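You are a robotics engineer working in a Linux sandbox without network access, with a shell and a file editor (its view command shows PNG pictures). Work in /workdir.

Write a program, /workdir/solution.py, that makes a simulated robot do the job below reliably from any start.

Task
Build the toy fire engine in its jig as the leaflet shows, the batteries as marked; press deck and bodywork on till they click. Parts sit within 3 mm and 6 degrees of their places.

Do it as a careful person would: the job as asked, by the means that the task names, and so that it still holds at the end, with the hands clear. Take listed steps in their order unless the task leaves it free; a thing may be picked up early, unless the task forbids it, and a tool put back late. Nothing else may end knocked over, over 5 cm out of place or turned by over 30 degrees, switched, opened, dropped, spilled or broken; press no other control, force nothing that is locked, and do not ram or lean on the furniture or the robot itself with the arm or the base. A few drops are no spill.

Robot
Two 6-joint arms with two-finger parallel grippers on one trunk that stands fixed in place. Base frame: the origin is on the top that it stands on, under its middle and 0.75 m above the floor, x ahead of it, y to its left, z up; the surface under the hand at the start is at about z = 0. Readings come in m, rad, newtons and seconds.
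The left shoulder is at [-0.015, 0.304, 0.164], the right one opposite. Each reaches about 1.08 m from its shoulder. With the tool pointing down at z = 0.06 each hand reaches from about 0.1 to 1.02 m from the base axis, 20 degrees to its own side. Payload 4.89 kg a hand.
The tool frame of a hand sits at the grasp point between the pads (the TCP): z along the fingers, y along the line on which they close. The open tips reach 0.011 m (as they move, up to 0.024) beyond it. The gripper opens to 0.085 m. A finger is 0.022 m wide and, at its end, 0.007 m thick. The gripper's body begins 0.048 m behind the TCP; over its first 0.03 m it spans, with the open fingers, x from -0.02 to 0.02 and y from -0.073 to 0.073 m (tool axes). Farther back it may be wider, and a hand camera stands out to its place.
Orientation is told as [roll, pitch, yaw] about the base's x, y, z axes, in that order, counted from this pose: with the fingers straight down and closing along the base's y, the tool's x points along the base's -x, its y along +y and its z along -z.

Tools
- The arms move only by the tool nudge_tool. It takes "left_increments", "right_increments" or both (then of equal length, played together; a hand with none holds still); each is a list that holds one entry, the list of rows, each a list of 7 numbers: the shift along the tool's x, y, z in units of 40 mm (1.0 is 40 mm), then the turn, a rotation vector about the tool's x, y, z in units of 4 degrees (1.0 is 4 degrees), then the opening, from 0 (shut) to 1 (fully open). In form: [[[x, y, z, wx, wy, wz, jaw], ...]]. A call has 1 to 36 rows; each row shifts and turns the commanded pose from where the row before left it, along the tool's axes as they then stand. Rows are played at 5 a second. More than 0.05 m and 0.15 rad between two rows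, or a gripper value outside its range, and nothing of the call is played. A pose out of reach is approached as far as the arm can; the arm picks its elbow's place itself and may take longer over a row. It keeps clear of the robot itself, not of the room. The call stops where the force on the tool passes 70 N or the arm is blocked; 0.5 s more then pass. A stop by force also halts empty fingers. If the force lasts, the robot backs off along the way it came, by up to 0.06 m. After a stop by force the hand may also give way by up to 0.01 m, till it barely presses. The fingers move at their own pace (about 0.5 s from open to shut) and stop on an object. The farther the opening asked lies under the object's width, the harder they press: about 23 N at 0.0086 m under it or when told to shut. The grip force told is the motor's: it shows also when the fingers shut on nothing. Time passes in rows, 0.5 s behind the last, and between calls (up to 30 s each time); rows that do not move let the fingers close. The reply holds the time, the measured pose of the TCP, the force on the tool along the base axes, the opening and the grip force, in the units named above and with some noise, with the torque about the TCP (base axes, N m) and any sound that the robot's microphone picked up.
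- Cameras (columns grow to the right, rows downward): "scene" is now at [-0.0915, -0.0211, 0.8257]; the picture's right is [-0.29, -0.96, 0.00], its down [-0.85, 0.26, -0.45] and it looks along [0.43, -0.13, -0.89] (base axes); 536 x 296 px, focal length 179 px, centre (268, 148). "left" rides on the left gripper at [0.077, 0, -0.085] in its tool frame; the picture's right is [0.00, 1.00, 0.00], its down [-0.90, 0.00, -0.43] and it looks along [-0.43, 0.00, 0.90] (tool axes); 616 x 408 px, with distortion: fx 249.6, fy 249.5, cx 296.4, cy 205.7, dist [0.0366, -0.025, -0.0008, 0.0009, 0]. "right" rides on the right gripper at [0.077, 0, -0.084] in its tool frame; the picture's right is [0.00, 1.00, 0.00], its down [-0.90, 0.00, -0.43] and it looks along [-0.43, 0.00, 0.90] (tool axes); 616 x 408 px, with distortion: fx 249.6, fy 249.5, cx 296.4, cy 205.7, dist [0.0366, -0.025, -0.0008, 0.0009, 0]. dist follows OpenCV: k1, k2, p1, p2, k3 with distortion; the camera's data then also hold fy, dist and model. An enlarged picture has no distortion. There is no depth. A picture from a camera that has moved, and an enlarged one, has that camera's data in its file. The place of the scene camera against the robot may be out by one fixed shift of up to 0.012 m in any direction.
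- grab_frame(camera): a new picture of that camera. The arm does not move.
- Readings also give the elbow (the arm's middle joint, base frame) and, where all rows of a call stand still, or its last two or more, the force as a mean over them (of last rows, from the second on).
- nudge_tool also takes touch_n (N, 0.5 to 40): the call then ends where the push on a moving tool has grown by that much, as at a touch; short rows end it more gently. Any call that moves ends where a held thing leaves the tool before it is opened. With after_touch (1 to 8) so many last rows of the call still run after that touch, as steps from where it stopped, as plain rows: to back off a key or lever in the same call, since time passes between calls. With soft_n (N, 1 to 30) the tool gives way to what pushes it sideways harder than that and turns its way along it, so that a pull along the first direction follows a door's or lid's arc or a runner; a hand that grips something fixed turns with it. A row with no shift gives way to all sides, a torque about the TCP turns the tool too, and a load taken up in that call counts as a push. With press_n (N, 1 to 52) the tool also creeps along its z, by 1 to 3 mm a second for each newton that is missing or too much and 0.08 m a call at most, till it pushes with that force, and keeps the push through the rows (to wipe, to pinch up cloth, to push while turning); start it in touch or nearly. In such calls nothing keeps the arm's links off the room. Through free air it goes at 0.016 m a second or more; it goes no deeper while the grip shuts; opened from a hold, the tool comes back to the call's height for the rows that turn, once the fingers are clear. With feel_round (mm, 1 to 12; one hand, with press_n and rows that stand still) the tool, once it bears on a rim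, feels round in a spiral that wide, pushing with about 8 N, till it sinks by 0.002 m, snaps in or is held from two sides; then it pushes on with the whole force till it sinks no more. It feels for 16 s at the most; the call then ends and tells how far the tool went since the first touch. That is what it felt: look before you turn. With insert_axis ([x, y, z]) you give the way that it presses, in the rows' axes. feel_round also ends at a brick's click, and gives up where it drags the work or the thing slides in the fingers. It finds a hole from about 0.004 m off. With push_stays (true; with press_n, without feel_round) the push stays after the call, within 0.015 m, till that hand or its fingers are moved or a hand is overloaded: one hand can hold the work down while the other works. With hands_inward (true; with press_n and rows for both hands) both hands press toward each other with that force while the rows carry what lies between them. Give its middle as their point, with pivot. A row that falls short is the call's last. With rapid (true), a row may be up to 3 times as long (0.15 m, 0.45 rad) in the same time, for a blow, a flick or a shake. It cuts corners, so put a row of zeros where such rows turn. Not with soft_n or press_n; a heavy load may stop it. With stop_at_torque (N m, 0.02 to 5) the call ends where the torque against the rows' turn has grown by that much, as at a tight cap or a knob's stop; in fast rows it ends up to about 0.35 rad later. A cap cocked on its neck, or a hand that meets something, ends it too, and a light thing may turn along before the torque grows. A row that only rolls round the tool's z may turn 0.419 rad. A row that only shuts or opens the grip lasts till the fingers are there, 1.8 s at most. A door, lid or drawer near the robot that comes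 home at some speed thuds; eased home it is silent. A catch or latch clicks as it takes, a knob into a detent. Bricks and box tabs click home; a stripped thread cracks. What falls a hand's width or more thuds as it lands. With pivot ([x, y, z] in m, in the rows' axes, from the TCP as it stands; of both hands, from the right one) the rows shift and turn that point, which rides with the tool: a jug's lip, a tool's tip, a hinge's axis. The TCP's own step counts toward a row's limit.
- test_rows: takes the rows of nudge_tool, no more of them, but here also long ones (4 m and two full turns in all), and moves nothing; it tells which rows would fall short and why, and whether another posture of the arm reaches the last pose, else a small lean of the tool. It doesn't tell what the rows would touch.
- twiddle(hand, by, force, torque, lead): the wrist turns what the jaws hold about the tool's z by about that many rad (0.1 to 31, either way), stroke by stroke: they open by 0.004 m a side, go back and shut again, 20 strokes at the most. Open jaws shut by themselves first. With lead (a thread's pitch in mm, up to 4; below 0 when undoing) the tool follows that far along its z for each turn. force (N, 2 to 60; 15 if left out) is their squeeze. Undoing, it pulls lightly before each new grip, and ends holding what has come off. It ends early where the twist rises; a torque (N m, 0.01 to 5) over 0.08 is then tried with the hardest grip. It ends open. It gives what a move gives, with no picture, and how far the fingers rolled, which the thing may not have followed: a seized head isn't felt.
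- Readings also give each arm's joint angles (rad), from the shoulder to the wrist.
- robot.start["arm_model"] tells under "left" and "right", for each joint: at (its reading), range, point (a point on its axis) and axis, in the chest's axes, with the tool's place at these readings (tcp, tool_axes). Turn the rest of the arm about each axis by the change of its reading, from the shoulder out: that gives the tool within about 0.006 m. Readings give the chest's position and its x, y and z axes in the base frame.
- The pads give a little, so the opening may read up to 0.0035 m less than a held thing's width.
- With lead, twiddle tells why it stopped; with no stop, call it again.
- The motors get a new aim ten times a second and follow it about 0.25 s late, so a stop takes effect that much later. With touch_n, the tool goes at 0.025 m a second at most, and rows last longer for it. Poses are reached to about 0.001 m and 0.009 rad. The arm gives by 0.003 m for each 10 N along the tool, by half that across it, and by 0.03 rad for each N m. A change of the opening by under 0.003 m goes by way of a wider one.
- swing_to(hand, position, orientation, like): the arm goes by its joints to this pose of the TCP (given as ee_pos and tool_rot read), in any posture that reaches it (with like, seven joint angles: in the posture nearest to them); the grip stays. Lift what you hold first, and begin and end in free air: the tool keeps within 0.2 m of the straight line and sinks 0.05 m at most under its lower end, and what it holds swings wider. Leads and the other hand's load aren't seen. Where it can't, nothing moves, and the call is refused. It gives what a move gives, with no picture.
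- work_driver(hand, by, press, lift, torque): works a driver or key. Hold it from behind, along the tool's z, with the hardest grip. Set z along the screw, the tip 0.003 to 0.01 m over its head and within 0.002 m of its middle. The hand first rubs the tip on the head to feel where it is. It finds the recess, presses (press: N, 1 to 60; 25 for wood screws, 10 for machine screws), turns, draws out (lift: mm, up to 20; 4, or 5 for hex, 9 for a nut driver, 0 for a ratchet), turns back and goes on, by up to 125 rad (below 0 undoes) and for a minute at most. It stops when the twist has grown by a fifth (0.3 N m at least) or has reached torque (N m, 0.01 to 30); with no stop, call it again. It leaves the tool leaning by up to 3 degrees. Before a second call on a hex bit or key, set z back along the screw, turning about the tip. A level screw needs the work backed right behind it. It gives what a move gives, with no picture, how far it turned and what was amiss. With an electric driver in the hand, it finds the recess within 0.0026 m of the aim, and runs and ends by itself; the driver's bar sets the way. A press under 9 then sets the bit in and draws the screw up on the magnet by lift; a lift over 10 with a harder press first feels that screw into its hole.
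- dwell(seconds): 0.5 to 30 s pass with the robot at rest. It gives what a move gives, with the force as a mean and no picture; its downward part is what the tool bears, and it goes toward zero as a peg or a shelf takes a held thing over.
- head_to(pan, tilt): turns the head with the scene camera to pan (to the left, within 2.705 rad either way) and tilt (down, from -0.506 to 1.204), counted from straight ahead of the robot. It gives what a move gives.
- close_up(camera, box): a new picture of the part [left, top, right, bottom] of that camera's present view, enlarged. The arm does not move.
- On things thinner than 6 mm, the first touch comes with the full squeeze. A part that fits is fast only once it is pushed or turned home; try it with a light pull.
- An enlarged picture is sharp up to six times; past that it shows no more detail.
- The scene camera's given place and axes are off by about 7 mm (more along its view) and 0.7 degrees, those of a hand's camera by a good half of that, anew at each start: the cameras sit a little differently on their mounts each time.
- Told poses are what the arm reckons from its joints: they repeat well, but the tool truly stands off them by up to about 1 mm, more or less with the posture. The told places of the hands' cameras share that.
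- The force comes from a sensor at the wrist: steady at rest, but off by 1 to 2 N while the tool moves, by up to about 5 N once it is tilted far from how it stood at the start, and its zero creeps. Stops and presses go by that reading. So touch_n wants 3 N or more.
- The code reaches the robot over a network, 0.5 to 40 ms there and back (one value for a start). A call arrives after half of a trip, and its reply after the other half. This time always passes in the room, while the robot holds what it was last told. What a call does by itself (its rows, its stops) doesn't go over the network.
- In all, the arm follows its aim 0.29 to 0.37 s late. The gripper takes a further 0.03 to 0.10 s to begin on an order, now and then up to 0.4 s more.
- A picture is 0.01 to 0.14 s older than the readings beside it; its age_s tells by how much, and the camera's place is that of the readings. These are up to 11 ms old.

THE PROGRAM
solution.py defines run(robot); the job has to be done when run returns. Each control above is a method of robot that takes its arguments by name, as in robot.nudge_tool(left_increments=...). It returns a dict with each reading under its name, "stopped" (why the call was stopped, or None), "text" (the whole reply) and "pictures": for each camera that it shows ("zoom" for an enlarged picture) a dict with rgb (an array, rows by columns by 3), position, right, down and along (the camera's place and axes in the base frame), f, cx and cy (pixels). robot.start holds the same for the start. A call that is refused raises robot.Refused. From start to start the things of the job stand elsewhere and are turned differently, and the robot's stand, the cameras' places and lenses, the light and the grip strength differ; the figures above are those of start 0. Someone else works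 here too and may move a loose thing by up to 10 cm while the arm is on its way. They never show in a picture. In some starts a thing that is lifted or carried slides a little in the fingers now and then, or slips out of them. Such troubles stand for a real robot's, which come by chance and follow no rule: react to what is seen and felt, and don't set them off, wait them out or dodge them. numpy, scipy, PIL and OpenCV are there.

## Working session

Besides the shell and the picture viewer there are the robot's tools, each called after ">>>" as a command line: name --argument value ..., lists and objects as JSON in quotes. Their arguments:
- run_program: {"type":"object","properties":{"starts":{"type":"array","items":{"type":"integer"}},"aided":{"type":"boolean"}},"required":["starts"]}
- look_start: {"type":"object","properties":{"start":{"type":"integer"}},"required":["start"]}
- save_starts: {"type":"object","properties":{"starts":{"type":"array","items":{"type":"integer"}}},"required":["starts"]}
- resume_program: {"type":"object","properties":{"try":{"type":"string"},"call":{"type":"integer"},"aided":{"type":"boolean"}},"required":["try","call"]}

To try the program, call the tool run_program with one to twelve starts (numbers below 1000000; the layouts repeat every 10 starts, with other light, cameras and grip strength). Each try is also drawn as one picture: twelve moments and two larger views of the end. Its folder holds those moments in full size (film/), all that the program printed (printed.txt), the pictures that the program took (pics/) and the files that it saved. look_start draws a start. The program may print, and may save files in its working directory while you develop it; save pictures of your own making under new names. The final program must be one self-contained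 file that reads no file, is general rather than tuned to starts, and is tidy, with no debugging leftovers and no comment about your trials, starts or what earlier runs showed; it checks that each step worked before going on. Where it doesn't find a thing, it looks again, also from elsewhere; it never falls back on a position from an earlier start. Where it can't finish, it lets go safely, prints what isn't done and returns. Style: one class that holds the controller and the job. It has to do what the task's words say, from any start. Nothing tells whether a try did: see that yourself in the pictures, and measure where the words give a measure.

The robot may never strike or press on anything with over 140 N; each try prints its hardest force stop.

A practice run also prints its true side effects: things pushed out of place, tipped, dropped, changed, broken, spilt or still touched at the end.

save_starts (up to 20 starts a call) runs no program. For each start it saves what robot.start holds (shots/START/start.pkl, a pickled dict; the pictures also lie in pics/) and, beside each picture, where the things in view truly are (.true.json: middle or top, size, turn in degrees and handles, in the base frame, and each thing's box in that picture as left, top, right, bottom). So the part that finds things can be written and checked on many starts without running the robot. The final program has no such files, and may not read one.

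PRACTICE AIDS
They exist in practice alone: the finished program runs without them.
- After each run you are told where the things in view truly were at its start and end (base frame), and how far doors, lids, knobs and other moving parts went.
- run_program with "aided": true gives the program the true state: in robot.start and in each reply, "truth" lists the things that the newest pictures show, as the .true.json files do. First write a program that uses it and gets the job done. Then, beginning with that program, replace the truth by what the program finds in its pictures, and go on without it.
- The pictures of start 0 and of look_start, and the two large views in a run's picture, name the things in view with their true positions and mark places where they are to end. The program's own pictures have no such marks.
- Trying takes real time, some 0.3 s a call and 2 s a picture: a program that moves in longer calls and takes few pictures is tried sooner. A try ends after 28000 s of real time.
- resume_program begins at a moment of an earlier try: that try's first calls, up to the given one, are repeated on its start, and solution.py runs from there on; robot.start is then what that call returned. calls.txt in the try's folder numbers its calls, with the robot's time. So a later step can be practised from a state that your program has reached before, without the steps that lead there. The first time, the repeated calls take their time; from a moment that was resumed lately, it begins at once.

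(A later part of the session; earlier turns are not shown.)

```bash
cd /workdir && cat src/d_find.py src/e_arm.py
```

```text
# ---------------------------------------------------------------- finding things on the mat

# Tones against the mat's own: lit, in shade and in glare.
PALETTE = dict(
    mat=[(.15, 0, 0), (-.4, .01, 0), (-.8, .03, .01)],
    dark=[(-1.6, .22, .06), (-1.3, .34, .08), (-.8, .34, .08), (-.35, .34, .09)],
    pale=[(.2, .3, .09), (.65, .33, .07)],
    cream=[(.55, .37, -.06), (.1, .38, -.1)],
    brown=[(-.25, .7, -.15), (-.8, .7, -.12)],
    red=[(-.4, 1.9, .04), (.15, 1.1, .05), (-1, 1.5, .05)],
    orange=[(.1, 1.15, -.4), (-.35, 1.05, -.35), (.35, .85, -.2), (.5, .68, -.1)],
    yellow=[(.2, .55, -.52), (-.3, .5, -.5), (.5, .45, -.3)],
    green=[(-.45, -.9, -.1), (-.2, -.45, -.05), (-.9, -.5, -.05)],
    blue=[(-.4, -.45, .6), (0, -.15, .45), (-.9, -.1, .5), (.2, .05, .3)])

# For each kind, large ones first: the hues that it shows, the colour of its shape that shows them, and into how
# many headings a full turn is split when telling its front from its back.
LOOKS = dict(jig=('cream pale', CREAM, 2), tank=('red', RED, 2), deck=('pale', GREY, 2),
             chassis=('dark pale', DARK, 2), ladder=('pale', WHITE, 2), cab=('red', RED, 8),
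             gearbox=('dark', BLACK, 2), axle=('dark', BLACK, 1), battery=('green', GREEN, 2),
             turntable=('yellow', YELLOW, 12), reel=('orange', ORANGE, 1), lightbar=('blue', BLUE, 3),
             seat=('dark', CLOTH, 10))

CELL, BENCH_CORNER, BENCH_CELLS = 3 * MM, np.array([-.12, -1.35]), (290, 900)
BENCH = BENCH_CORNER + CELL * np.moveaxis(np.indices(BENCH_CELLS), 0, -1)


def silhouette(view, scene):
    """1 where a scene of (shape, pose) shows in the picture, and a little round it."""
    mask = np.zeros(view.size[::-1], np.uint8)
    for body, place in scene:
        for solid in body.solids:
            points = moved(place, np.concatenate([solid.corners, solid.edges.mean(1)]))
            points = points[moved(inv(view.camera), points)[:, 2] > .02]
            if len(points) > 2:
                cv2.fillConvexPoly(mask, cv2.convexHull(np.round(project(view, points)).astype(np.int32)), 1)
    return cv2.dilate(mask, np.ones((5, 5)))


def hue_shares(view):
    """For each hue of the palette, a picture of how far each pixel has it; all zero where no mat is in sight."""
    t = view.tone
    greenish = t[(t[..., 1] < -.2) & (t[..., 1] > -.6) & (t[..., 2] < 0)]
    if len(greenish) < .03 * t[..., 0].size:
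        return {hue: np.zeros_like(t[..., 0]) for hue in PALETTE}
    t = t - np.median(greenish, 0)
    miss = {hue: np.min([(((t - shade) * (.35, 1, 1.6)).astype(np.float32) ** 2).sum(-1) for shade in shades], 0)
            for hue, shades in PALETTE.items()}
    least = np.min(list(miss.values()), 0)
    near = {hue: np.exp((least - value) / .015) for hue, value in miss.items()}
    seen = (1 - silhouette(view, view.hidden_by)) / sum(near.values())
    return {hue: share * seen for hue, share in near.items()}


def from_above(view, picture, height=0.):
    """A picture laid onto the bench's grid, true to scale for what lies at this height."""
    cells = np.array([(0, CELL, BENCH_CORNER[0]), (CELL, 0, BENCH_CORNER[1]), (0, 0, height), (0, 0, 1)])
    lens = np.array([(view.f, 0, view.centre[0]), (0, view.f, view.centre[1]), (0, 0, 1)])
    return cv2.warpPerspective(picture.astype(np.float32), lens @ inv(view.camera)[:3] @ cells, BENCH_CELLS[::-1],
                               flags=cv2.INTER_LINEAR | cv2.WARP_INVERSE_MAP)


def stencil(kind, place):
    """The kind's coloured outline from above, and a rim round it, on the bench's grid."""
    corners = [moved(place, solid.corners)[:, 1::-1] for solid in SHAPES[kind].solids
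               if solid.colour == LOOKS[kind][1]]
    half = int(np.abs(np.concatenate(corners)).max() / CELL) + 6
    fine = np.zeros((4 * (2 * half + 1),) * 2, np.uint8)
    for points in corners:
        cv2.fillConvexPoly(fine, cv2.convexHull(np.round(4 * (points / CELL + half) + 1.5).astype(np.int32)), 1)
    rim = cv2.dilate(fine, cv2.getStructuringElement(cv2.MORPH_ELLIPSE, (25, 25))) - fine
    masks = [cv2.resize(m.astype(np.float32), (2 * half + 1,) * 2, interpolation=cv2.INTER_AREA) for m in (fine, rim)]
    return [mask / mask.sum() for mask in masks]


def candidates(view, kind, lie, known, zone, most=4):
    """(score, pose) within the zone where the hues suggest such a thing lying this way up, the known ones aside."""
    body, hues = SHAPES[kind], LOOKS[kind][0].split()
    height = min(.7 * moved(lie, body.corners)[:, 2].max(), 7 * MM if kind == 'jig' else 1)
    new = 1 - silhouette(view, known)
    own = from_above(view, new * sum(view.shares[hue] for hue in hues), height)
    foreign = from_above(view, new * sum(share for hue, share in view.shares.items()
                                         if hue not in ('mat', 'cream', *hues)), height)
    left, top, width, depth = cv2.boundingRect(((own > .5) & zone).astype(np.uint8))
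    if not width:
        return []
    crop = np.s_[max(top - 9, 0):top + depth + 9, max(left - 9, 0):left + width + 9]
    length = (body.high - body.low).max()
    count = int(np.clip(length / (7 * MM), 8, 36))
    yaws = np.arange(count * (2 if kind == 'battery' else 1)) * PI / count
    scores = []
    for yaw in yaws:
        inside, rim = stencil(kind, flat(yaw=yaw) @ lie)
        scores.append(cv2.filter2D(own[crop], -1, inside, borderType=cv2.BORDER_CONSTANT)
                      - cv2.filter2D(.8 * own[crop] + .4 * foreign[crop], -1, rim, borderType=cv2.BORDER_CONSTANT))
    best, heading, points, found = np.max(scores, 0) * zone[crop], yaws[np.argmax(scores, 0)], BENCH[crop], []
    while len(found) < most and best.max() > .2:
        at = np.unravel_index(best.argmax(), best.shape)
        found.append((float(best[at]), flat(*points[at], 0, heading[at]) @ lie))
        best[norm(points - points[at], axis=-1) < .45 * length] = 0
    return found


def recognise(view, kind, place, others=(), shift=12 * MM, all_ways=True):
    """The pose near place at which a thing at rest fits the picture best, and how well (0 to 1)."""
    body, ways = SHAPES[kind], LOOKS[kind][2]
    turn = 0 if kind == 'reel' else min(PI / ways if ways > 2 else 1, .012 / (body.high - body.low).max() + .03)
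    sway = .05 if kind == 'axle' else 0
    best = place, 0.
    for way in range(ways if all_ways else 1):
        start = flat(*place[:3, 3], 2 * PI * way / ways) @ shifted(place, -place[:3, 3])
        upright = inv(start) @ flat(*start[:3, 3], yaw_of(start))
        start = search(view, body, start, (shift, shift, 0, 0, 0, turn), others, upright)
        spread = (5 * MM, 5 * MM, (2 if sway else .4) * MM, sway, 0, turn)
        best = max(best, fit(view, body, start, spread, others, upright), key=lambda found: found[1])
    return best


def fixtures(views, known, zone):
    """What stands on the bench besides the known things, as one shape; and the cells of bare mat."""
    bare, vacant, brown, cream, filled = (np.zeros(BENCH_CELLS, bool) for _ in range(5))
    for view in views:
        mine = silhouette(view, known)
        bare |= from_above(view, view.shares['mat'] * (1 - mine)) > .6
        vacant |= from_above(view, np.maximum(view.shares['mat'], mine)) > .5
        brown |= from_above(view, view.shares['brown']) > .5
        cream |= from_above(view, view.shares['cream']) > .5
        filled |= from_above(view, sum(view.shares.values()) * (1 - mine)) > .5
    solids, x, y = [], BENCH[:, 0, 0] / MM, BENCH[0, :, 1] / MM
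    behind = np.zeros(BENCH_CELLS, bool)
    for column in range(0, BENCH_CELLS[1], 6):
        strip = np.s_[column:column + 6]
        blocked = np.convolve(vacant[:, strip].mean(1) < .7, np.ones(15))[14:] > 14
        row = np.argmax((blocked & (x > 500)) | (x > 690))
        behind[row - 2:, strip] = True
        lean = 0 if brown[row:row + 8, strip].mean() > .3 else 60
        solids.append(block(x[row], 800, y[column], y[column] + 18, 0, 270 if lean else 160, (lean, 0, 0, 0),
                            269 if lean else 0))
    things = cv2.morphologyEx((filled & ~vacant & ~behind & zone).astype(np.uint8), cv2.MORPH_OPEN, np.ones((4, 4)))
    count, labels = cv2.connectedComponents(things)
    for label in range(1, count):
        outline = cv2.convexHull(np.float32(BENCH[labels == label] / MM))[:, 0]
        top = 7.8 if cream[labels == label].mean() > .4 else 45
        solids.append(np.array([(*corner, z) for corner in outline for z in (0, top)], float))
    return shape((GREY, solids)), bare


# ---------------------------------------------------------------- the robot's build

SIDE = dict(left=1, right=-1)
DOWN = pose(turn=(0, PI, 0))
CAMERA = pose((.0767, 0, -.085), (0, -.445, 0)) @ flat(yaw=PI / 2)
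JAW, RELEASE = 85, 5     # the full opening, and by how much more than its width a part is let go (mm)
HOVER = 8 * MM           # how far above its guides a part is lined up


def other(hand):
    return 'left' if hand == 'right' else 'right'


def base_of(hand):
    return np.array([.06, .42 * SIDE[hand], 0])


def fingertip(width):
    """How far (mm) the tips reach beyond the TCP at this opening (mm)."""
    return np.sqrt(57 ** 2 - (width / 2 - 5.5) ** 2) - 32.6


@lru_cache(None)
def gripper(width):
    """The hand in its tool frame, at an opening in whole mm."""
    tip, half = fingertip(width), width / 2

    def slab(x, *outline):
        return np.array([(s * x, y, z) for s in (1, -1) for y, z in outline], float)

    finger = [block(-11, 11, half, half + 7.5, tip - 37.5, tip),
              slab(8, (half + 7, tip - 5), (half + 14.5, tip - 11), (half + 14.5, tip - 45), (half + 7, tip - 45)),
              slab(14, (half + 4, tip - 40), (half + 16, tip - 38), (half + 32, tip - 52), (half + 31, tip - 64),
                   (73, -80), (66, -95), (30, -85)),
              slab(20, (half + 1, tip - 47), (half + 8, tip - 41), (half + 14, tip - 48), (19, -84), (6, -80))]
    body = [block(-20, 20, -22, 22, -78, -52), lathe(0, 0, [(38, -145), (38, -90), (30, -62)], sides=12),
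            lathe(0, 0, [(45, -300), (45, -145)], sides=12)]
    return shape((BLACK, [half for solid in finger for half in mirrored(solid, y=True)] + body),
                 (DARK, [block(38, 100, -25, 25, -125, -95)]))


def column(radius, z0, z1, x=0, y=0):
    return lathe(x, y, [(radius, z0), (radius, z1)], sides=16)


MAST = shape((DARK, [column(54, 0, 100, -5), block(-70, 30, -40, 40, 100, 800)]))
FOOT = shape((DARK, [column(76, 0, 25), column(63, 25, 230)]))
SHOULDER = shape((DARK, [column(62, 0, 210)]))
UPPER_ARM, FOREARM = (shape((GREY, [column(radius, -radius, length + radius)]))
                      for radius, length in ((62, 425), (50, 392)))


def posture(hand, tools):
    """How the arm stands for each of these tool poses, with its elbow up."""
    top = base_of(hand) + (0, 0, .164)
    wrist = tools[:, :3, 3] - .242 * tools[:, :3, 2] - top
    radius = norm(wrist[:, :2], axis=1)
    heading = np.arctan2(wrist[:, 1], wrist[:, 0]) + SIDE[hand] * np.arcsin(np.minimum(.134 / radius, 1))
    ahead = np.column_stack([np.cos(heading), np.sin(heading), 0 * heading])
    across = np.cross((0, 0, 1), ahead)
    link = np.cross(tools[:, :3, 2], across)
    link /= norm(link, axis=1)[:, None]
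    out, up = ((wrist - .1 * link) * ahead).sum(1), (wrist - .1 * link)[:, 2]
    span = np.hypot(out, up)
    lift = np.arctan2(up, out) + np.arccos(np.clip((.425 ** 2 - .392 ** 2 + span ** 2) / (.85 * span), -1, 1))
    elbow = top + .425 * (np.cos(lift)[:, None] * ahead + np.outer(np.sin(lift), (0, 0, 1)))
    inward = -.138 * SIDE[hand] * across
    return Record(heading=heading, radius=radius, span=span, lift=lift, top=top, inward=inward, elbow=elbow,
                  wrist=top + out[:, None] * ahead + np.outer(up, (0, 0, 1)),
                  roll=np.arctan2(-(link * tools[:, :3, 1]).sum(1), -(link * tools[:, :3, 0]).sum(1)))


def to_segment(points, a, b):
    """Distances from the points (n x k x 3) to one segment for each n."""
    a, b = np.broadcast_arrays(a, b)
    way, points = (b - a)[:, None], points - a[:, None]
    along = np.clip((points * way).sum(-1) / (way * way).sum(-1), 0, 1)
    return norm(points - along[..., None] * way, axis=-1)


def arm_allows(hand, tools, points=None):
    """Whether the arm reaches all the poses while these points (tool frame) stay off its shoulder and upper arm."""
    tools = np.array(tools)
    arm = posture(hand, tools)
    if not ((arm.radius > .16) & (arm.span > .164) & (arm.span < .8) & (arm.lift < 3.1)
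            & (np.abs(arm.roll) < 2.98) & (np.abs(arm.heading) < 2.4)).all():
        return False
    if points is None:
        return True
    points = points @ tools[:, :3, :3].transpose(0, 2, 1) + tools[:, None, :3, 3]
    return min(to_segment(points, arm.top, arm.top + 1.15 * arm.inward).min() - .072,
               to_segment(points, arm.top + arm.inward, arm.elbow + arm.inward).min() - .064) > 0


def laid_along(a, b):
    """A pose at a whose z axis points at b."""
    way = (b - a) / norm(b - a)
    axis = np.cross((0, 0, 1), way) + 1e-9
    return pose(a, axis / norm(axis) * np.arccos(way[2]))


def arm_scene(hand, tool, width):
    """The whole arm as a scene of (shape, pose)."""
    arm = posture(hand, tool[None])
    inward, elbow = arm.inward[0], arm.elbow[0]
    return [(FOOT, pose(base_of(hand))), (SHOULDER, laid_along(arm.top, arm.top + inward)),
            (UPPER_ARM, laid_along(arm.top + inward, elbow + inward)), (FOREARM, laid_along(elbow, arm.wrist[0])),
            (gripper(round(width)), tool)]


def parking(hand):
    return flat(.16, .8 * SIDE[hand], .33, 1.2 * SIDE[hand]) @ DOWN


def viewpoint(target, distance, yaw, slant=0., toward=0.):
    """The tool's pose whose camera looks at the target, its sight slanted from the vertical to the heading toward."""
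    tilt = pose(turn=(slant * np.sin(toward), -slant * np.cos(toward), 0))
    return pose(target) @ tilt @ flat(z=distance, yaw=yaw + PI / 2) @ pose(turn=(PI, 0, 0)) @ inv(CAMERA)


# ---------------------------------------------------------------- paths (lists of tool poses, one for each row)

def line(a, b, step=.04, turn=.13):
    """The poses after a, up to b."""
    shift, spin = b[:3, 3] - a[:3, 3], turn_of(inv(a) @ b)
    count = int(max(norm(shift) / step, norm(spin) / turn)) + 1
    return [shifted(a @ pose(turn=spin * u), shift * u) for u in np.arange(1, count + 1) / count]


def raised(tool, height):
    return shifted(tool, (0, 0, height))


def swing(hand, a, b, radius):
    """From a to b, straight where that keeps the radius from the arm's base, and never rolling through its stop."""
    base, arm = base_of(hand), posture(hand, np.array([a, b]))
    ends = np.array([a[:3, 3], b[:3, 3]]) - base
    bearing, far = np.arctan2(ends[:, 1], ends[:, 0]), norm(ends[:, :2], axis=1)
    yaw = arm.heading + arm.roll + wrap(np.array([yaw_of(a), yaw_of(b)]) - arm.heading - arm.roll)
    tilts = [flat(yaw=-turn) @ shifted(end, -end[:3, 3]) for turn, end in zip(yaw, (a, b))]
    u = np.linspace(0, 1, 400)
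    arc = min(abs(bearing[1] - bearing[0]), 2.8) / PI
    chord = np.sinc(arc) / ((1 - u) * np.sinc((1 - u) * arc) / far[0] + u * np.sinc(u * arc) / far[1])
    angle = np.interp(u, (0, 1), bearing)
    xy = np.maximum(chord, radius)[:, None] * np.column_stack([np.cos(angle), np.sin(angle)])
    bend = turn_of(inv(tilts[0]) @ tilts[1])
    effort = np.maximum(np.hypot(norm(np.diff(xy, axis=0), axis=1), (ends[1, 2] - ends[0, 2]) / 399) / .044,
                        (abs(yaw[1] - yaw[0]) + norm(bend)) / 399 / .135)
    effort = np.concatenate([[0], np.cumsum(effort + 1e-9)])
    path = [flat(np.interp(v, u, xy[:, 0]) + base[0], np.interp(v, u, xy[:, 1]) + base[1],
                 np.interp(v, (0, 1), ends[:, 2]), np.interp(v, (0, 1), yaw)) @ tilts[0] @ pose(turn=bend * v)
            for v in np.interp(np.linspace(0, effort[-1], int(effort[-1]) + 2), effort, u)]
    return (line(a, path[0], .03) if far[0] < radius else []) + path[1:] + (
        line(path[-1], b, .03) if far[1] < radius else [])


def hold_of(grip):
    """The tool's pose in the frame of the part that it grips."""
    pad = 4
    z = grip.tips + pad * np.cos(grip.lean) + 11 * abs(np.sin(grip.lean))
    return (flat(grip.x * MM, grip.y * MM, z * MM, grip.yaw) @ pose(turn=(0, grip.lean, 0)) @ DOWN
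            @ flat(z=(pad - fingertip(grip.width)) * MM))


def swept(tools, points):
    return np.concatenate([moved(tool, points) for tool in tools])


def shaft_gap(tool, width, height, scene):
    """The room round the hand as it comes straight down to this pose from that height above it."""
    points = swept([raised(tool, z) for z in np.arange(0, height + .008, .008)], gripper(round(width)).outline)
    return gap(points, scene, 10 * MM)


def route(hand, start, goal, points, scene, lowest):
    """A path up, over and down that keeps these points (tool frame) clear of the scene; None if there is none."""
    below = max(tool[2, 3] - moved(tool, points)[:, 2].min() for tool in (start, goal))
    for height in (lowest, *[h for h in (.07, .1, .135, .2) if h > lowest]):
        a, b = (raised(tool, max(height + below - tool[2, 3], 0)) for tool in (start, goal))
        for radius in (0, .27, .33, .39):
            over = swing(hand, a, b, radius)
            checked = [*line(start, a, .03)[1:], *over, *line(b, goal, .03)]
            if not arm_allows(hand, checked, points[::3]):
                continue
            halves = [shifted(q, (p - q)[:3, 3] / 2) for p, q in zip([a, *over], over)]
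            if gap(swept(over + halves, points), scene, 12 * MM) > 9 * MM:
                up, down = (line(p, q, .03) if norm(p - q) > 1e-4 else [] for p, q in ((start, a), (b, goal)))
                return up + up[-1:] + over + (over[-1:] + down if down else [])
    return None
```

```bash
cd /workdir && cat src/f_job.py
```

```text
# ---------------------------------------------------------------- the controller and the job

class FireEngineBuilder:
    """Finds the jig and the parts with the hand cameras and puts the parts on in the leaflet's order."""

    def __init__(self, robot):
        self.robot, self.now = robot, robot.start
        self.jaw = {hand: JAW for hand in SIDE}     # the opening asked for (mm)
        self.mount = {}                             # each calibrated camera's error on its mount
        self.active = None                          # the hand that is not parked
        self.jig = None
        self.built = {'jig': Record(kind='jig', pose=flat())}   # poses in the jig's frame
        self.loose = []                             # parts on the bench, poses in the base frame
        self.fixed = shape((GREY, [block(530, 800, -1500, 1500, 0, 270)]))
        self.bare = np.zeros(BENCH_CELLS, bool)
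        self.plus_forward = {}

    # ------------------------------------------------------------ moving

    def call(self, name, **arguments):
        reply = getattr(self.robot, name)(**arguments)
        if 'left_ee_pos' in reply:
            self.now = reply
        return reply

    def tool(self, hand):
        roll, pitch, yaw = self.now[hand + '_tool_rot']
        return flat(*self.now[hand + '_ee_pos'], yaw) @ pose(turn=(0, pitch, 0)) @ pose(turn=(roll, 0, 0)) @ DOWN

    def width(self, hand):
        return self.now[hand + '_grip_width'] / MM

    def rows(self, hand, path):
        steps = [inv(a) @ b for a, b in zip([self.tool(hand), *path], path)]
        return [[*map(float, (*s[:3, 3] / .04, *turn_of(s) / np.radians(4))), self.jaw[hand] / JAW] for s in steps]

    def play(self, hand, path, still=0, **options):
        """Runs a path and then rests for so many rows; tells why it stopped short, or None."""
        rows = self.rows(hand, path + path[-1:] * still)
        for first in range(0, len(rows), 36):
            reply = self.call('nudge_tool', **{hand + '_increments': [rows[first:first + 36]]}, **options)
            if reply['stopped']:
                return reply['stopped']
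        return None

    def move(self, hand, goal, step=.03, **options):
        return self.play(hand, line(self.tool(hand), goal, step), **options)

    def trim(self, hand, goal):
        """Takes out what a move left of its error."""
        for _ in range(2):
            error = inv(self.tool(hand)) @ goal
            if norm(error[:3, 3]) < .5 * MM and norm(turn_of(error)) < .006:
                return
            self.move(hand, goal, still=1)

    def set_jaw(self, hand, width):
        self.jaw[hand] = float(np.clip(width, 0, JAW))
        self.play(hand, [self.tool(hand)])

    def reaches(self, hand, path):
        """Asks the robot whether the arm can follow the path."""
        every = len(path) // 34 + 1
        try:
            reply = self.call('test_rows', **{hand + '_increments': [self.rows(hand, path[::-every][::-1])]})
        except self.robot.Refused:
            return True
        return not any('fall short' in key for key in reply)

    def travel(self, hand, goal, still=2):
        """Takes the empty hand to a pose in free air, the other one parked; tells whether it got there."""
        self.take_turn(hand)
        points = gripper(round(max(self.jaw[hand], self.width(hand)))).outline
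        path = route(hand, self.tool(hand), goal, points, self.room(hand), .07)
        return path is not None and self.reaches(hand, path) and not self.play(hand, path, still)

    def take_turn(self, hand):
        if self.active != hand:
            self.park(other(hand))
            self.active = hand

    def park(self, hand):
        start, goal = self.tool(hand), parking(hand)
        if norm(start[:3, 3] - goal[:3, 3]) > .02:
            room = self.bench() + arm_scene(other(hand), self.tool(other(hand)), JAW)
            high = raised(start, max(goal[2, 3] - start[2, 3], 0))
            self.play(hand, route(hand, start, goal, gripper(JAW).outline, room, .135)
                      or line(start, high) + swing(hand, high, goal, .33))

    # ------------------------------------------------------------ what stands where

    def assembly(self, jig=None):
        jig = self.jig if jig is None else jig
        return [] if jig is None else [(SHAPES[part.kind], jig @ part.pose) for part in self.built.values()]

    def things(self, without=None):
        return self.assembly() + [(SHAPES[part.kind], part.pose) for part in self.loose if part is not without]

    def bench(self, without=None):
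        return self.things(without) + [(self.fixed, flat()), (MAST, flat()),
                                       *[(FOOT, pose(base_of(hand))) for hand in SIDE]]

    def room(self, hand, without=None):
        """All that this hand has to keep clear of."""
        return self.bench(without) + arm_scene(other(hand), parking(other(hand)), JAW)

    def zone(self):
        """The cells of the bench that belong to this job."""
        near = True if self.jig is None else np.abs(BENCH[..., 1] - self.jig[1, 3]) < .62
        return (BENCH[..., 0] < .64) & near

    def seat_of(self, step, jig=None):
        turn = PI * (step.kind == 'battery' and not self.plus_forward[step.name])
        return (self.jig if jig is None else jig) @ self.built[step.on].pose @ step.seat @ flat(yaw=turn)

    # ------------------------------------------------------------ looking

    def frame(self, hand):
        """A whole picture of the hand's camera, sorted by hues."""
        picture = self.call('grab_frame', camera=hand)['pictures'][hand]
        robot = [link for arm in SIDE for link in arm_scene(arm, self.tool(arm), self.width(arm))] + [(MAST, flat())]
        view = as_view(picture, self.mount.get(hand, flat()), robot)
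        view.shares = hue_shares(view)
        return view

    def close_up(self, hand, points, border=15 * MM):
        """An enlarged picture of these points and what is round them."""
        whole = self.robot.start.get('pictures', {}).get(hand) or self.call('grab_frame', camera=hand)['pictures'][hand]
        size, mount = np.array(whole['rgb'].shape[1::-1]), self.mount.get(hand, flat())
        lens = Record(camera=self.tool(hand) @ CAMERA @ mount, f=whole['f'], centre=(whole['cx'], whole['cy']))
        pixels = np.clip(project(lens, points), 0, size)
        margin = border * lens.f / norm(points.mean(0) - lens.camera[:3, 3])
        half = size / 2 * np.clip(((np.ptp(pixels, axis=0) + 2 * margin) / size).max(), 1 / 6, .98)
        middle = np.clip((pixels.min(0) + pixels.max(0)) / 2, half, size - half)
        picture = self.call('close_up', camera=hand, box=[*map(float, (*middle - half, *middle + half))])
        return as_view(picture['pictures']['zoom'], mount, [(gripper(round(self.width(hand))), self.tool(hand))])

    def overlook(self, x, y, height=.47):
        """A picture from straight above a spot, by the hand at work if it can get there; [] if neither can."""
        hands = sorted(SIDE, key=lambda hand: abs(base_of(hand)[1] - y) - .5 * (hand == self.active))
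        for hand, slant in itertools.product(hands, (0, .3)):
            toward = np.arctan2(y - base_of(hand)[1], x - base_of(hand)[0])
            goal = viewpoint((x, y, 0), height, 0, slant, toward)
            if arm_allows(hand, [goal]) and (self.jig is None or self.calibrate(hand)):
                self.jaw[hand] = JAW
                if self.travel(hand, goal):
                    return [self.frame(hand)]
        return []

    def identify(self, views, kind, count, lies=None):
        """Up to count things of a kind that these views show besides the known ones, as (quality, pose)."""
        body, known, zone, found = SHAPES[kind], self.things(), self.zone(), []
        hints = [(score * share_in_sight(view, body, place), place, view) for view in views
                 for lie in lies or LIES[kind][:1] for score, place in candidates(view, kind, lie, known, zone)]
        hints.sort(key=lambda hint: -hint[0])
        tried = []
        for score, place, view in hints:
            if len(tried) < 2 + 3 * count and sum(norm(place[:2, 3] - xy) < .025 for xy in tried) < 2:
                tried.append(place[:2, 3])
                place, quality = recognise(view, kind, place, known)
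                found.append((score + 2 * quality, quality, place))
        chosen = []
        for _, quality, place in sorted(found, key=lambda entry: -entry[0]):
            if quality > .3 and all(norm(place[:2, 3] - taken[:2, 3]) > .022 for _, taken in chosen):
                chosen.append((quality, place))
        return chosen[:count]

    def find_jig(self):
        for y in (-.3, .2, -.7, -.05, .5, -.5):
            for _, place in self.identify(self.overlook(.33, y), 'jig', 2):
                hand = min(SIDE, key=lambda hand: norm(base_of(hand) - place[:3, 3]))
                self.jig = place
                if self.calibrate(hand):
                    return True
                self.jig = None
        return False

    def calibrate(self, hand):
        """Finds the camera's error on its mount from the jig, seen from several sides; the first hand also fixes
        the jig's place."""
        if hand in self.mount:
            return True
        body, middle, seen = joined(self.assembly(flat())), self.jig[:3, 3], []
        toward = np.arctan2(*(middle - base_of(hand))[1::-1])
        self.jaw[hand] = JAW
        for yaw in np.array([0, 1.45, -1.45]):
            goals = [viewpoint(middle, distance, yaw, slant, toward)
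                     for distance, slant in ((.28, 0), (.3, -.25), (.3, .3), (.36, .55), (.45, .75), (.55, .85))]
            if not any(arm_allows(hand, [goal]) and self.travel(hand, goal, 3) for goal in goals):
                continue
            view = self.close_up(hand, moved(self.jig, body.corners), 25 * MM)
            fits = [fit(view, body, search(view, body, self.jig @ flat(yaw=turn), (.018, .018, 0, 0, 0, .04)),
                        (.01, .01, .01, .02, .02, .03), pixels=(2, 1, .5))
                    for turn in ((0,) if seen or self.mount else (0, PI))]
            place, quality = max(fits, key=lambda found: found[1])
            if quality > .36:
                seen.append((view.told, inv(view.told) @ place))
                self.jig = self.jig if self.mount else flat(*place[:2, 3], 0, yaw_of(place))
            elif not seen and not self.mount:
                return False
        if len(seen) < 2:
            return False
        mount, jig = solve_mount(seen, self.jig, .001 if self.mount else .1)
        self.jig = self.jig if self.mount else jig
        self.mount[hand] = mount
        return True

    def survey(self, shift=0.):
        """Finds all parts that are still to be put on, and what else stands on the bench."""
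        ys = self.jig[1, 3] + shift + np.linspace(-.48, .48, 5)
        ys = ys if self.active == 'right' else ys[::-1]
        views = [view for y in ys for view in self.overlook(.38 - abs(shift) / 2, y)]
        self.loose = []
        for kind in LOOKS:
            count = sum(step.kind == kind and step.name not in self.built for step in STEPS)
            if count:
                self.loose += [Record(kind=kind, pose=place, sure=False) for _, place in self.identify(views, kind, count)]
        self.fixed, self.bare = fixtures(views, self.things(), self.zone())

    # ------------------------------------------------------------ planning

    def plans(self, part, seat, entry):
        """Ways to take the part from where it lies to the seat, the best first."""
        body, queue = SHAPES[part.kind], []
        top = moved(part.pose, body.corners)[:, 2].max()
        for hand, (alike, cost), grip in itertools.product(SIDE, ALIKE.get(part.kind, [(flat(), 0)]), GRIPS[part.kind]):
            hold = hold_of(grip)
            take, put = part.pose @ alike @ hold, seat @ hold
            rise = max(.07, top + .025) - moved(take, gripper(grip.width // 1).corners)[:, 2].min()
            tools = np.array([take, put, raised(take, rise), raised(put, entry + .03)])
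            if arm_allows(hand, tools):
                arm = posture(hand, tools)
                cost += (grip.cost + 1.5 * (hand != self.active) + 1.5 * (hand not in self.mount)
                         + .15 * abs(arm.roll[0] - arm.roll[1]) + .1 * np.abs(arm.roll[:2]).sum()
                         + 10 * max(arm.span.max() - .72, 0) + 20 * max(.19 - arm.span.min(), 0))
                queue += [Record(hand=hand, alike=alike, hold=hold, width=grip.width, opening=grip.width + spare,
                                 rise=rise, cost=cost + extra, checked=False) for spare, extra in ((16, 0), (7, .6))]
        while queue:
            plan = min(queue, key=lambda plan: plan.cost)
            queue = [rest for rest in queue if rest is not plan]
            if plan.checked:
                yield plan
                continue
            room = self.pick_room(plan, part)
            if room > 1.2 * MM and self.carry_path(plan, part, part.pose @ plan.alike @ plan.hold, seat, entry):
                plan.checked, plan.cost = True, plan.cost + max(6 * MM - room, 0) / (3 * MM)
                queue.append(plan)

    def pick_room(self, plan, part):
        """The least room that the hand has while it comes down on the part and shuts."""
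        take, room = part.pose @ plan.alike @ plan.hold, self.room(plan.hand, part)
        wide, shut = gripper(round(plan.opening)).outline, gripper(round(plan.width)).outline
        if (not arm_allows(plan.hand, [take, raised(take, plan.rise)], wide) or moved(take, shut)[:, 2].min() < .7 * MM
                or shaft_gap(take, plan.opening, .03, [(SHAPES[part.kind], part.pose)]) < 2 * MM):
            return 0
        return min(shaft_gap(take, plan.opening, plan.rise, room), shaft_gap(take, plan.width, .03, room))

    def carry_path(self, plan, part, start, seat, entry):
        """The way of the held part from the tool's pose start to above its seat; None if it or the seat is tight."""
        put, room = seat @ plan.hold, self.room(plan.hand, part)
        if shaft_gap(put, plan.width + RELEASE, entry + .03, room) < .4 * MM:
            return None
        points = np.concatenate([gripper(round(plan.width)).outline, moved(inv(plan.hold), SHAPES[part.kind].outline)])
        if not arm_allows(plan.hand, [start, put], points):
            return None
        return route(plan.hand, start, raised(put, entry + HOVER), points, room, .035)
```

```bash
cd /workdir && cat dev/env.py dev/w.py dev/s4.py dev/s5.py dev/s3.py; cat solution.py; cat dev/xl.py; cat dev/o1.txt dev/o2.txt
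```

```text
import sys,pickle,glob,time; sys.path.insert(0,'/workdir/dev')
from sheet import sheet
for _f in sorted(glob.glob('/workdir/src/*.py')): exec(compile(open(_f).read(),_f,'exec'))
NAMES={'chassis':'chassis','wheel axle':'axle','drive gearbox':'gearbox','penlight battery':'battery','bench seat':'seat','hose reel':'reel','deck':'deck','cab':'cab','light bar':'lightbar','tank body':'tank','turntable':'turntable','ladder':'ladder'}
def true_pose(t):
    k=NAMES[t['name']]; m=flat(t['centre'][0],t['centre'][1],{'battery':.005}.get(k,0),np.radians(t['yaw']))
    return k,(m@flat(-.003) if k=='deck' else m)
def draw(p,S,W,gamma=.7,scale=1,others=(),im=None,col=(255,0,255)):
    if im is None: im=(255*(p.rgb/255.)**gamma).astype(np.uint8); im=cv2.resize(im,None,fx=scale,fy=scale,interpolation=cv2.INTER_CUBIC)
    e=visible_edges(p,S,W,others,3/scale)
    for a in np.round((project(p,moved(W,e.points))+.5)*scale-.5).astype(int): im[a[1],a[0]]=col
    return im
exec(open('/workdir/dev/env.py').read())
def world(L,upto=None):
    fx,bare,tr,jig=pickle.load(open(f'dev/world{L}.pkl','rb'))
    b=FireEngineBuilder(Record(start={})); b.jig=flat(*jig[:2,3],0,yaw_of(jig)); b.bare=bare
    b.fixed=shape((GREY,[s.corners/MM for s in fx.solids if abs(s.corners[:,2].max()-.045)>1e-4]))
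    for (k,_,_),W in tr.items():
        if not any(p.kind==k and norm(p.pose[:2,3]-W[:2,3])<.01 for p in b.loose): b.loose.append(Record(kind=k,pose=W))
    b.active='right' if jig[1,3]<0 else 'left'; b.mount={b.active:flat()}; b.plus_forward={'left battery':True,'right battery':False}
    for st in STEPS if upto else ():
        if st.kind==upto: return b,st,[p for p in b.loose if p.kind==upto][0]
        p=[p for p in b.loose if p.kind==st.kind][0]; b.loose=[q for q in b.loose if q is not p]; b.built[st.name]=Record(kind=st.kind,pose=inv(b.jig)@b.seat_of(st))
    return b
exec(open('/workdir/dev/env.py').read())
for L in map(int,sys.argv[1:] or range(10)):
    fx,bare,tr,jig=pickle.load(open(f'dev/world{L}.pkl','rb')); t0=time.time()
    b=FireEngineBuilder(Record(start={})); b.jig=flat(*jig[:2,3],0,yaw_of(jig)); b.bare=bare
    b.fixed=shape((GREY,[s.corners/MM for s in fx.solids if abs(s.corners[:,2].max()-.045)>1e-4]))
    for (k,_,_),W in tr.items():
        if not any(p.kind==k and norm(p.pose[:2,3]-W[:2,3])<.01 for p in b.loose): b.loose.append(Record(kind=k,pose=W))
    b.active='right' if jig[1,3]<0 else 'left'; b.mount={b.active:flat()}; b.plus_forward={'left battery':True,'right battery':False}; out=[]
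    for st in STEPS:
        opts=[(pl,p) for p in b.loose if p.kind==st.kind for pl in itertools.islice(b.plans(p,b.seat_of(st),st.entry),1)]
        if opts:
            pl,p=min(opts,key=lambda o:o[0].cost); b.active=pl.hand; b.mount[pl.hand]=flat()
            lean=np.degrees(np.arccos(-(p.pose@pl.alike@pl.hold)[2,2]))
            out.append(f"{st.kind[:3]}:{pl.hand[0].upper()}{pl.cost:.1f}"+(f"/{lean:.0f}d" if lean>1 else '')+(f"/g{b.pick_room(pl,p)/MM:.0f}" if b.pick_room(pl,p)<.005 else ''))
        else: p=[p for p in b.loose if p.kind==st.kind][0]; out.append(f"{st.kind[:3]}:NONE{np.round(p.pose[:2,3],2)}")
        b.loose=[q for q in b.loose if q is not p]; b.built[st.name]=Record(kind=st.kind,pose=inv(b.jig)@b.seat_of(st))
    print(L,'%.0fs'%(time.time()-t0),' '.join(out),flush=True)
exec(open('/workdir/dev/w.py').read())
from collections import Counter
for a in sys.argv[1:]:
    L,k=a.split(':'); b,st,part=world(int(L),k); seat=b.seat_of(st); C=Counter()
    label={id(s):n for n,s in SHAPES.items()}|{id(MAST):'mast',id(FOOT):'foot',id(b.fixed):'fixed',id(SHOULDER):'osh',id(UPPER_ARM):'oup',id(FOREARM):'ofore'}
    def worst(tool,w,h,room): return min([(round(shaft_gap(tool,w,h,[r])/MM,1),label.get(id(r[0]),'hand')) for r in room])
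    for hand,(al,c),g in itertools.product(SIDE,ALIKE.get(k,[(flat(),0)]),GRIPS[k]):
        hold=hold_of(g); take=part.pose@al@hold; put=seat@hold; room=b.room(hand,part); ww=g.width+7
        if not arm_allows(hand,[take]): C[hand[0]+' take ik']+=1; continue
        if not arm_allows(hand,[take,raised(take,.07)],gripper(round(ww)).outline): C[hand[0]+' take self']+=1; continue
        o=shaft_gap(take,ww,.03,[(SHAPES[k],part.pose)])
        if o<.002: C[hand[0]+' own']+=1; continue
        w=min(worst(take,ww,.07,room),worst(take,g.width,.03,room))
        if w[0]<1.2: C[hand[0]+' take '+w[1]]+=1; continue
        tag=f'{hand[0]} lean{np.degrees(g.lean):.0f} '
        if not arm_allows(hand,[put,raised(put,.04)]): C[tag+'put ik']+=1; continue
        w=worst(put,g.width+5,.04,room)
        if w[0]<.4: C[tag+'put '+str(w)]+=1; continue
        pts=np.concatenate([gripper(round(g.width)).outline,moved(inv(hold),SHAPES[k].outline)])
        if not arm_allows(hand,[take,put],pts): C[tag+'load self']+=1; continue
        C[tag+('ok' if route(hand,take,raised(put,st.entry+HOVER),pts,room,.035) else 'route')]+=1
    print(a,dict(C),flush=True)
print(len(gripper(56).outline))
exec(open('/workdir/dev/env.py').read())
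from collections import defaultdict
COUNT=defaultdict(lambda:1,axle=3,battery=2,reel=2)
ims=[]
for s in range(100,110):
    V=[]; t0=time.time(); tr={}
    for i,p in enumerate(pickle.load(open(f'runs/008_start{s}/pics.pkl','rb'))):
        T=np.eye(4); T[:3,3],T[:3,:3]=p['tool']; h=p['hand']; o='left' if h=='right' else 'right'
        v=as_view(p,hidden_by=arm_scene(h,T,85)+[(FOOT,pose(base_of(o))),(MAST,np.eye(4))]); v.shares=hue_shares(v); V.append(v)
        for t in p['truth']:
            if t['name'] in NAMES: k,W=true_pose(t); tr[k,round(W[0,3],2),round(W[1,3],2)]=W
    zone=BENCH[...,0]<.6; known=[]; line_=[]
    for k in LOOKS:
        lie=flat(z=.005) if k=='battery' else np.eye(4)
        C=sorted([(c*share_in_sight(v,SHAPES[k],W),W,v) for v in V for c,W in candidates(v,k,lie,known,zone)],key=lambda c:-c[0])[:3+3*COUNT[k]]
        R=[(c,*recognise(v,k,W,known[:1])) for c,W,v in C]; R.sort(key=lambda r:-r[0]-r[2]); got=[]
        for c,W,q in R:
            if any(norm(W[:2,3]-g[:2,3])<.03 for g in got): continue
            got.append(W)
            d=[(norm(W[:2,3]-X[:2,3]),X) for kk,X in tr.items() if kk[0]==k]; d=min(d,key=lambda a:a[0]) if d else (0,W)
            e=np.degrees(wrap((yaw_of(W)-yaw_of(d[1]))*(2 if k in('axle','lightbar') else 0 if k=='reel' else 1)))
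            line_.append(f"{k[:3] if len(got)==1 else ''}{'' if len(got)<=COUNT[k] else '~'}{c:.1f}/{q:.2f}"+('X' if d[0]>.02 and len(got)<=COUNT[k] else '')+(f'@{e:.0f}' if abs(e)>10 and d[0]<.02 else ''))
            if len(got)>COUNT[k]: break
        known+=[(SHAPES[k],W) for W in got[:COUNT[k]]]
        if k=='jig': zone&=np.abs(BENCH[...,1]-got[0][1,3])<.62; line_.append(str(np.round([got[0][1,3],yaw_of(got[0])],2)))
    print(s,'%.0fs'%(time.time()-t0),' '.join(line_))
    fx,bare=fixtures(V,known,zone); im=np.dstack([bare*90]*3).astype(np.uint8)
    for b,W in [(fx,np.eye(4))]+known:
        for so in b.solids:
            top=so.corners[:,2].max(); c=(0,255,0) if b is not fx else (255,255,255) if top>.2 else (200,120,40) if top>.1 else (255,0,0) if top>.02 else (255,255,0)
            cv2.polylines(im,[cv2.convexHull(np.int32(((moved(W,so.corners)[:,:2]-BENCH_CORNER)/CELL)[:,::-1]))],True,c)
    ims.append(im[20:,60:720]); pickle.dump((fx,bare,{k:v for k,v in tr.items()},known[0][1]),open(f'dev/world{s%10}.pkl','wb'))
sheet(ims,3,scale=.9)
import sys; sys.path.insert(0,'/workdir/dev')
from xl import *
def run(robot):
    x=X(robot); t0=time.time(); print('wall',t0)
    x.move('left',[0.25,0.70,0.40],R0)
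    for y in (-.15,-.5,-.85):
        x.view('right',[.30,y,0],.45,0); x.call('dwell',seconds=.5); x.frame('right','survey')
    x.move('right',[0.25,-0.70,0.40],R0)
    for y in (.5,.15):
        x.view('left',[.30,y,0],.45,0); x.call('dwell',seconds=.5); x.frame('left','survey')
    x.save(); print('wall',time.time(),time.time()-t0,x.last['t'])
"""exploration helpers"""
import numpy as np, cv2, pickle, time
from scipy.spatial.transform import Rotation as Rot
R0=np.diag([-1.,1,-1])
def Rz(a): return Rot.from_euler('z',a).as_matrix()
def Ry(a): return Rot.from_euler('y',a).as_matrix()
def Rx(a): return Rot.from_euler('x',a).as_matrix()
CAMP=np.array([0.077,0,-0.085]); TILT=np.arcsin(0.4315)
BASE={'left':np.array([0.06,0.42]),'right':np.array([0.06,-0.42])}
class X:
    def __init__(s,robot):
        s.r=robot; s.last=robot.start; s.jaw={h:s.last[h+'_grip_width']/0.085 for h in BASE}; s.pics=[]
        s.jaw={h:min(1,v) for h,v in s.jaw.items()}
    def pose(s,h):
        return np.array(s.last[h+'_ee_pos']), Rot.from_euler('xyz',s.last[h+'_tool_rot']).as_matrix()@R0
    def call(s,name,**k):
        t=time.time(); r=getattr(s.r,name)(**k); s.dt=time.time()-t
        if 'left_ee_pos' in r: s.last=r
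        return r
    def rows(s,h,p,R,step=0.048,astep=0.14,jaw=None,yawdir=True):
        p0,Ra=s.pose(h); p=np.array(p,float)
        jaw=s.jaw[h] if jaw is None else jaw
        # split into yaw + rest
        D=R@Ra.T
        y0=np.arctan2(Ra[0,1]*-1,Ra[1,1]); y1=np.arctan2(-R[0,1],R[1,1])
        dy=(y1-y0+np.pi)%(2*np.pi)-np.pi
        q=s.last[h+'_joint angles']; b=BASE[h]
        a0=np.arctan2(*(p0[:2]-b)[::-1]); a1=np.arctan2(*(p[:2]-b)[::-1]); da=(a1-a0+np.pi)%(2*np.pi)-np.pi
        r0=np.linalg.norm(p0[:2]-b); r1=np.linalg.norm(p[:2]-b)
        sg=1 if h=='left' else -1
        dq=da+sg*(np.arcsin(min(1,.134/r1))-np.arcsin(min(1,.134/r0)))
        q6=q[6]+(dy-dq)*sg
        if abs(q6)>3.0: dy-=sg*np.sign(q6)*2*np.pi
        rest=Rot.from_matrix((Rz(dy)@Ra).T@R).as_rotvec()
        L=np.linalg.norm(p-p0); polar=L>0.15
        if polar: L=np.hypot(np.hypot(r1-r0,max(r0,r1)*da),p[2]-p0[2])
        n=int(max(1,np.ceil(L/step),np.ceil((abs(dy)+np.linalg.norm(rest))/astep)))
        rows=[]; pp,Rp=p0,Ra
        for i in range(1,n+1):
            u=i/n
            pi=p0+(p-p0)*u
            if polar: a=a0+da*u; pi[:2]=b+(r0+(r1-r0)*u)*np.array([np.cos(a),np.sin(a)])
            Ri=Rz(dy*u)@Ra@Rot.from_rotvec(rest*u).as_matrix()
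            rows.append([*(Rp.T@(pi-pp)/0.04),*(Rot.from_matrix(Rp.T@Ri).as_rotvec()/np.radians(4)),jaw]); pp,Rp=pi,Ri
        return [[float(v) for v in r] for r in rows]
    def move(s,h,p,R=None,jaw=None,step=0.048,astep=0.14,verbose=False,**k):
        if R is None: R=s.pose(h)[1]
        if jaw is not None: s.jaw[h]=jaw
        rows=s.rows(h,p,R,step,astep)
        for i in range(0,len(rows),36):
            r=s.call('nudge_tool',**{h+'_increments':[rows[i:i+36]]},**k)
            if r['stopped']: break
        pe,Re=s.pose(h); e=np.linalg.norm(pe-p); ea=np.linalg.norm(Rot.from_matrix(Re.T@R).as_rotvec())
        if verbose or r['stopped'] or e>0.002 or ea>0.02:
            print('move',h,np.round(p,4),'err',np.round((pe-p)*1000,1),round(ea,4),'rows',len(rows),'t',r['t'],'dt %.1f'%s.dt,'F',r[h+'_force'],r['stopped'],s.extra(r))
        return r
    def extra(s,r):
        return ' | '.join(l for l in r['text'].split('\n') if not l.startswith(('t:','left_','right_','chest','head pan','left joints','right joints')))
    def grip(s,h,w,n=1):
        s.jaw[h]=float(np.clip(w/0.085,0,1))
        r=s.call('nudge_tool',**{h+'_increments':[[[0,0,0,0,0,0,s.jaw[h]]]*n]})
        print('grip',h,w,r[h+'_grip_width'],r[h+'_grasp_force'],r[h+'_force'],r['stopped'],s.extra(r)); return r
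    def view(s,h,target,dist,yaw,lean=0.,off=0.):
        """camera looks at target along a direction `lean` from vertical; the target sits `off` rad above the image centre"""
        R=Rz(yaw)@Ry(TILT-off-lean)@R0
        d=Rz(yaw)@np.array([np.sin(lean),0,-np.cos(lean)])
        c=np.array(target)-d*dist
        return s.move(h,c-R@CAMP,R)
    def frame(s,h,tag=''):
        r=s.call('grab_frame',camera=h); p=dict(r['pictures'][h]); p.update(tag=tag,hand=h,truth=r.get('truth'),tool=s.pose(h) if h!='scene' else None); s.pics.append(p); return p
    def zoom(s,h,box,tag=''):
        r=s.call('close_up',camera=h,box=[float(v) for v in box]); p=dict(r['pictures']['zoom']); p.update(tag=tag,hand=h,truth=r.get('truth'),tool=s.pose(h) if h!='scene' else None); s.pics.append(p); return p
    def zoom_at(s,h,P,z,tag='',frm=None):
        p,R=s.pose(h); c=R.T@(np.array(P)-p)-CAMP
        ax=np.array([[0,1,0],[-np.cos(TILT),0,-np.sin(TILT)],[-np.sin(TILT),0,np.cos(TILT)]]); c=ax@c
        u=296.4+249.6*c[0]/c[2]; v=205.7+249.6*c[1]/c[2]; w=308/z; hh=204/z
        u=np.clip(u,w,616-w); v=np.clip(v,hh,408-hh)
        return s.zoom(h,[u-w,v-hh,u+w,v+hh],tag)
    def save(s,name='pics.pkl'): pickle.dump(s.pics,open(name,'wb'))
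0:battery {"l lean-10 put (np.float64(-0.1), 'chassis')": 1, "l lean0 put (np.float64(-0.1), 'chassis')": 2, "l lean10 put (np.float64(-0.1), 'chassis')": 2, 'l take fixed': 1, "r lean-10 put (np.float64(-0.1), 'chassis')": 1, "r lean0 put (np.float64(-0.1), 'chassis')": 2, "r lean10 put (np.float64(-0.1), 'chassis')": 2, 'r take fixed': 1}
0:deck {'l take ik': 42, 'r take ik': 34, 'r lean30 put ik': 2, 'r lean-30 put ik': 2, 'r lean20 put ik': 1, 'r lean30 load self': 1, 'r lean-30 load self': 1, 'r lean-20 put ik': 1}
1:lightbar {'l take oup': 10, 'l take osh': 18, 'l lean20 put ik': 2, 'l lean30 put ik': 2, 'l lean-30 put ik': 1, 'l lean-20 put ik': 2, "l lean-10 put (np.float64(-11.2), 'osh')": 1, "l lean0 put (np.float64(-32.7), 'oup')": 1, "l lean0 put (np.float64(-58.8), 'oup')": 4, 'l lean10 put ik': 1, 'l take tank': 2, 'l lean-10 put ik': 1, "l lean-30 put (np.float64(-59.3), 'oup')": 1, "l lean-20 put (np.float64(-60.3), 'oup')": 1, "l lean-10 put (np.float64(-60.3), 'oup')": 1, "l lean0 put (np.float64(-56.0), 'oup')": 1, "l lean20 put (np.float64(-59.7), 'oup')": 1, "l lean30 put (np.float64(-59.3), 'oup')": 1, "l lean-20 put (np.float64(-29.7), 'oup')": 1, "l lean-10 put (np.float64(-46.1), 'oup')": 1, "l lean10 put (np.float64(-46.1), 'oup')": 1, "l lean20 put (np.float64(-29.7), 'oup')": 1, "l lean30 put (np.float64(-29.2), 'osh')": 1, 'r take ik': 52, 'r take self': 2, 'r take tank': 2}
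5:chassis {'l take ik': 42, 'r lean-30 route': 1, 'r lean-20 route': 1, 'r take oup': 11, 'r take ik': 25, 'r take osh': 3, 'r take self': 1}
6:ladder {'l take ik': 16, 'l take self': 4, 'l take osh': 19, 'l take oup': 15, 'l take tank': 2, 'r take ik': 56}
1640
7:deck {'l take ik': 42, 'r lean-30 put ik': 3, 'r lean-20 put ik': 3, 'r lean-10 put ik': 2, 'r take ik': 26, 'r lean10 put ik': 2, 'r lean20 put ik': 3, 'r lean30 put ik': 3}
7:seat {'l take ik': 24, 'l take oup': 3, 'l take osh': 1, 'r take ik': 23, 'r take axle': 4, 'r take self': 1}
8:seat {'l take oup': 6, 'l take axle': 12, "l lean-10 put (np.float64(-58.0), 'oup')": 1, "l lean0 put (np.float64(-43.5), 'oup')": 1, "l lean10 put (np.float64(-48.2), 'oup')": 1, "l lean20 put (np.float64(-34.1), 'oup')": 1, "l lean30 put (np.float64(-12.8), 'oup')": 1, 'l lean-30 route': 1, "l lean-20 put (np.float64(-4.7), 'osh')": 1, "l lean-10 put (np.float64(-10.3), 'osh')": 1, "l lean0 put (np.float64(-34.5), 'oup')": 1, "l lean10 put (np.float64(-58.0), 'oup')": 1, 'r take ik': 17, 'r take axle': 9, 'r lean-10 put ik': 1, 'r lean10 put ik': 1}
8:ladder {'l take ik': 28, "l lean-30 put (np.float64(-33.9), 'oup')": 1, "l lean-20 put (np.float64(-35.6), 'oup')": 1, "l lean-10 put (np.float64(-25.9), 'oup')": 1, 'l take oup': 12, 'l take osh': 1, "l lean-30 put (np.float64(-34.6), 'oup')": 1, "l lean-20 put (np.float64(-33.4), 'oup')": 1, "l lean-10 put (np.float64(-11.5), 'oup')": 1, 'l take self': 1, "l lean-30 put (np.float64(-33.4), 'oup')": 1, "l lean-20 put (np.float64(-34.6), 'oup')": 1, "l lean-10 put (np.float64(-33.5), 'oup')": 1, "l lean0 put (np.float64(-9.0), 'oup')": 1, 'l lean-30 put ik': 1, "l lean-20 put (np.float64(-33.6), 'oup')": 1, "l lean-10 put (np.float64(-35.7), 'oup')": 1, "l lean0 put (np.float64(-24.3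), 'oup')": 1, 'r take ik': 54, 'r lean30 load self': 1, 'r lean-30 load self': 1}
9:chassis {'l lean-30 put ik': 6, 'l lean-20 put ik': 6, 'l lean-10 put ik': 6, 'l lean0 put ik': 6, 'l lean10 put ik': 6, 'l lean20 put ik': 6, 'l lean30 put ik': 6, 'r take ik': 38, 'r lean20 put ik': 1, 'r lean30 put ik': 2, 'r take self': 1}
1640
```

View /workdir/start0/pics/000_scene.png

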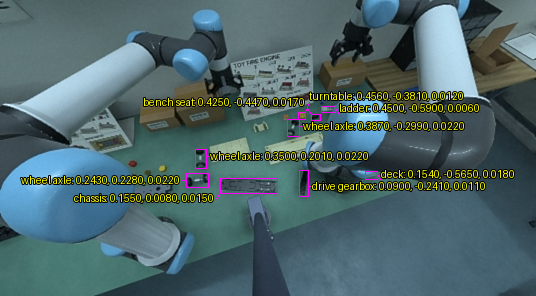

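```bash
cd /workdir && ls runs runs/005_start3 runs/005_start3/* | head -80; ls shots/3; cat shots/3/*left*.true.json | head -60
```

```text
runs/005_start3/calls.txt
runs/005_start3/film.png
runs/005_start3/pics.pkl
runs/005_start3/printed.txt
runs/005_start3/solution.py

runs:
002_start1
003_start3
004_start3
005_start3
006_start3
008_start100
008_start101
008_start102
008_start103
008_start104
008_start105
008_start106
008_start107
008_start108
008_start109

runs/005_start3:
calls.txt
film
film.png
pics
pics.pkl
printed.txt
solution.py

runs/005_start3/film:
00_0s.png
01_15s.png
02_27s.png
03_39s.png
04_51s.png
05_62s.png
06_86s.png
07_100s.png
08_114s.png
09_128s.png
10_148s.png
11_163s.png

runs/005_start3/pics:
000_left.json
000_left.png
000_right.json
000_right.png
000_scene.json
000_scene.png
003_zoom.json
003_zoom.png
004_zoom.json
004_zoom.png
005_zoom.json
005_zoom.png
008_zoom.json
008_zoom.png
009_zoom.json
009_zoom.png
010_zoom.json
010_zoom.png
012_zoom.json
012_zoom.png
013_zoom.json
013_zoom.png
014_zoom.json
014_zoom.png
017_zoom.json
017_zoom.png
018_zoom.json
018_zoom.png
019_zoom.json
019_zoom.png
021_zoom.json
021_zoom.png
022_zoom.json
pics
start.pklcat: 'shots/3/*left*.true.json': No such file or directory
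```

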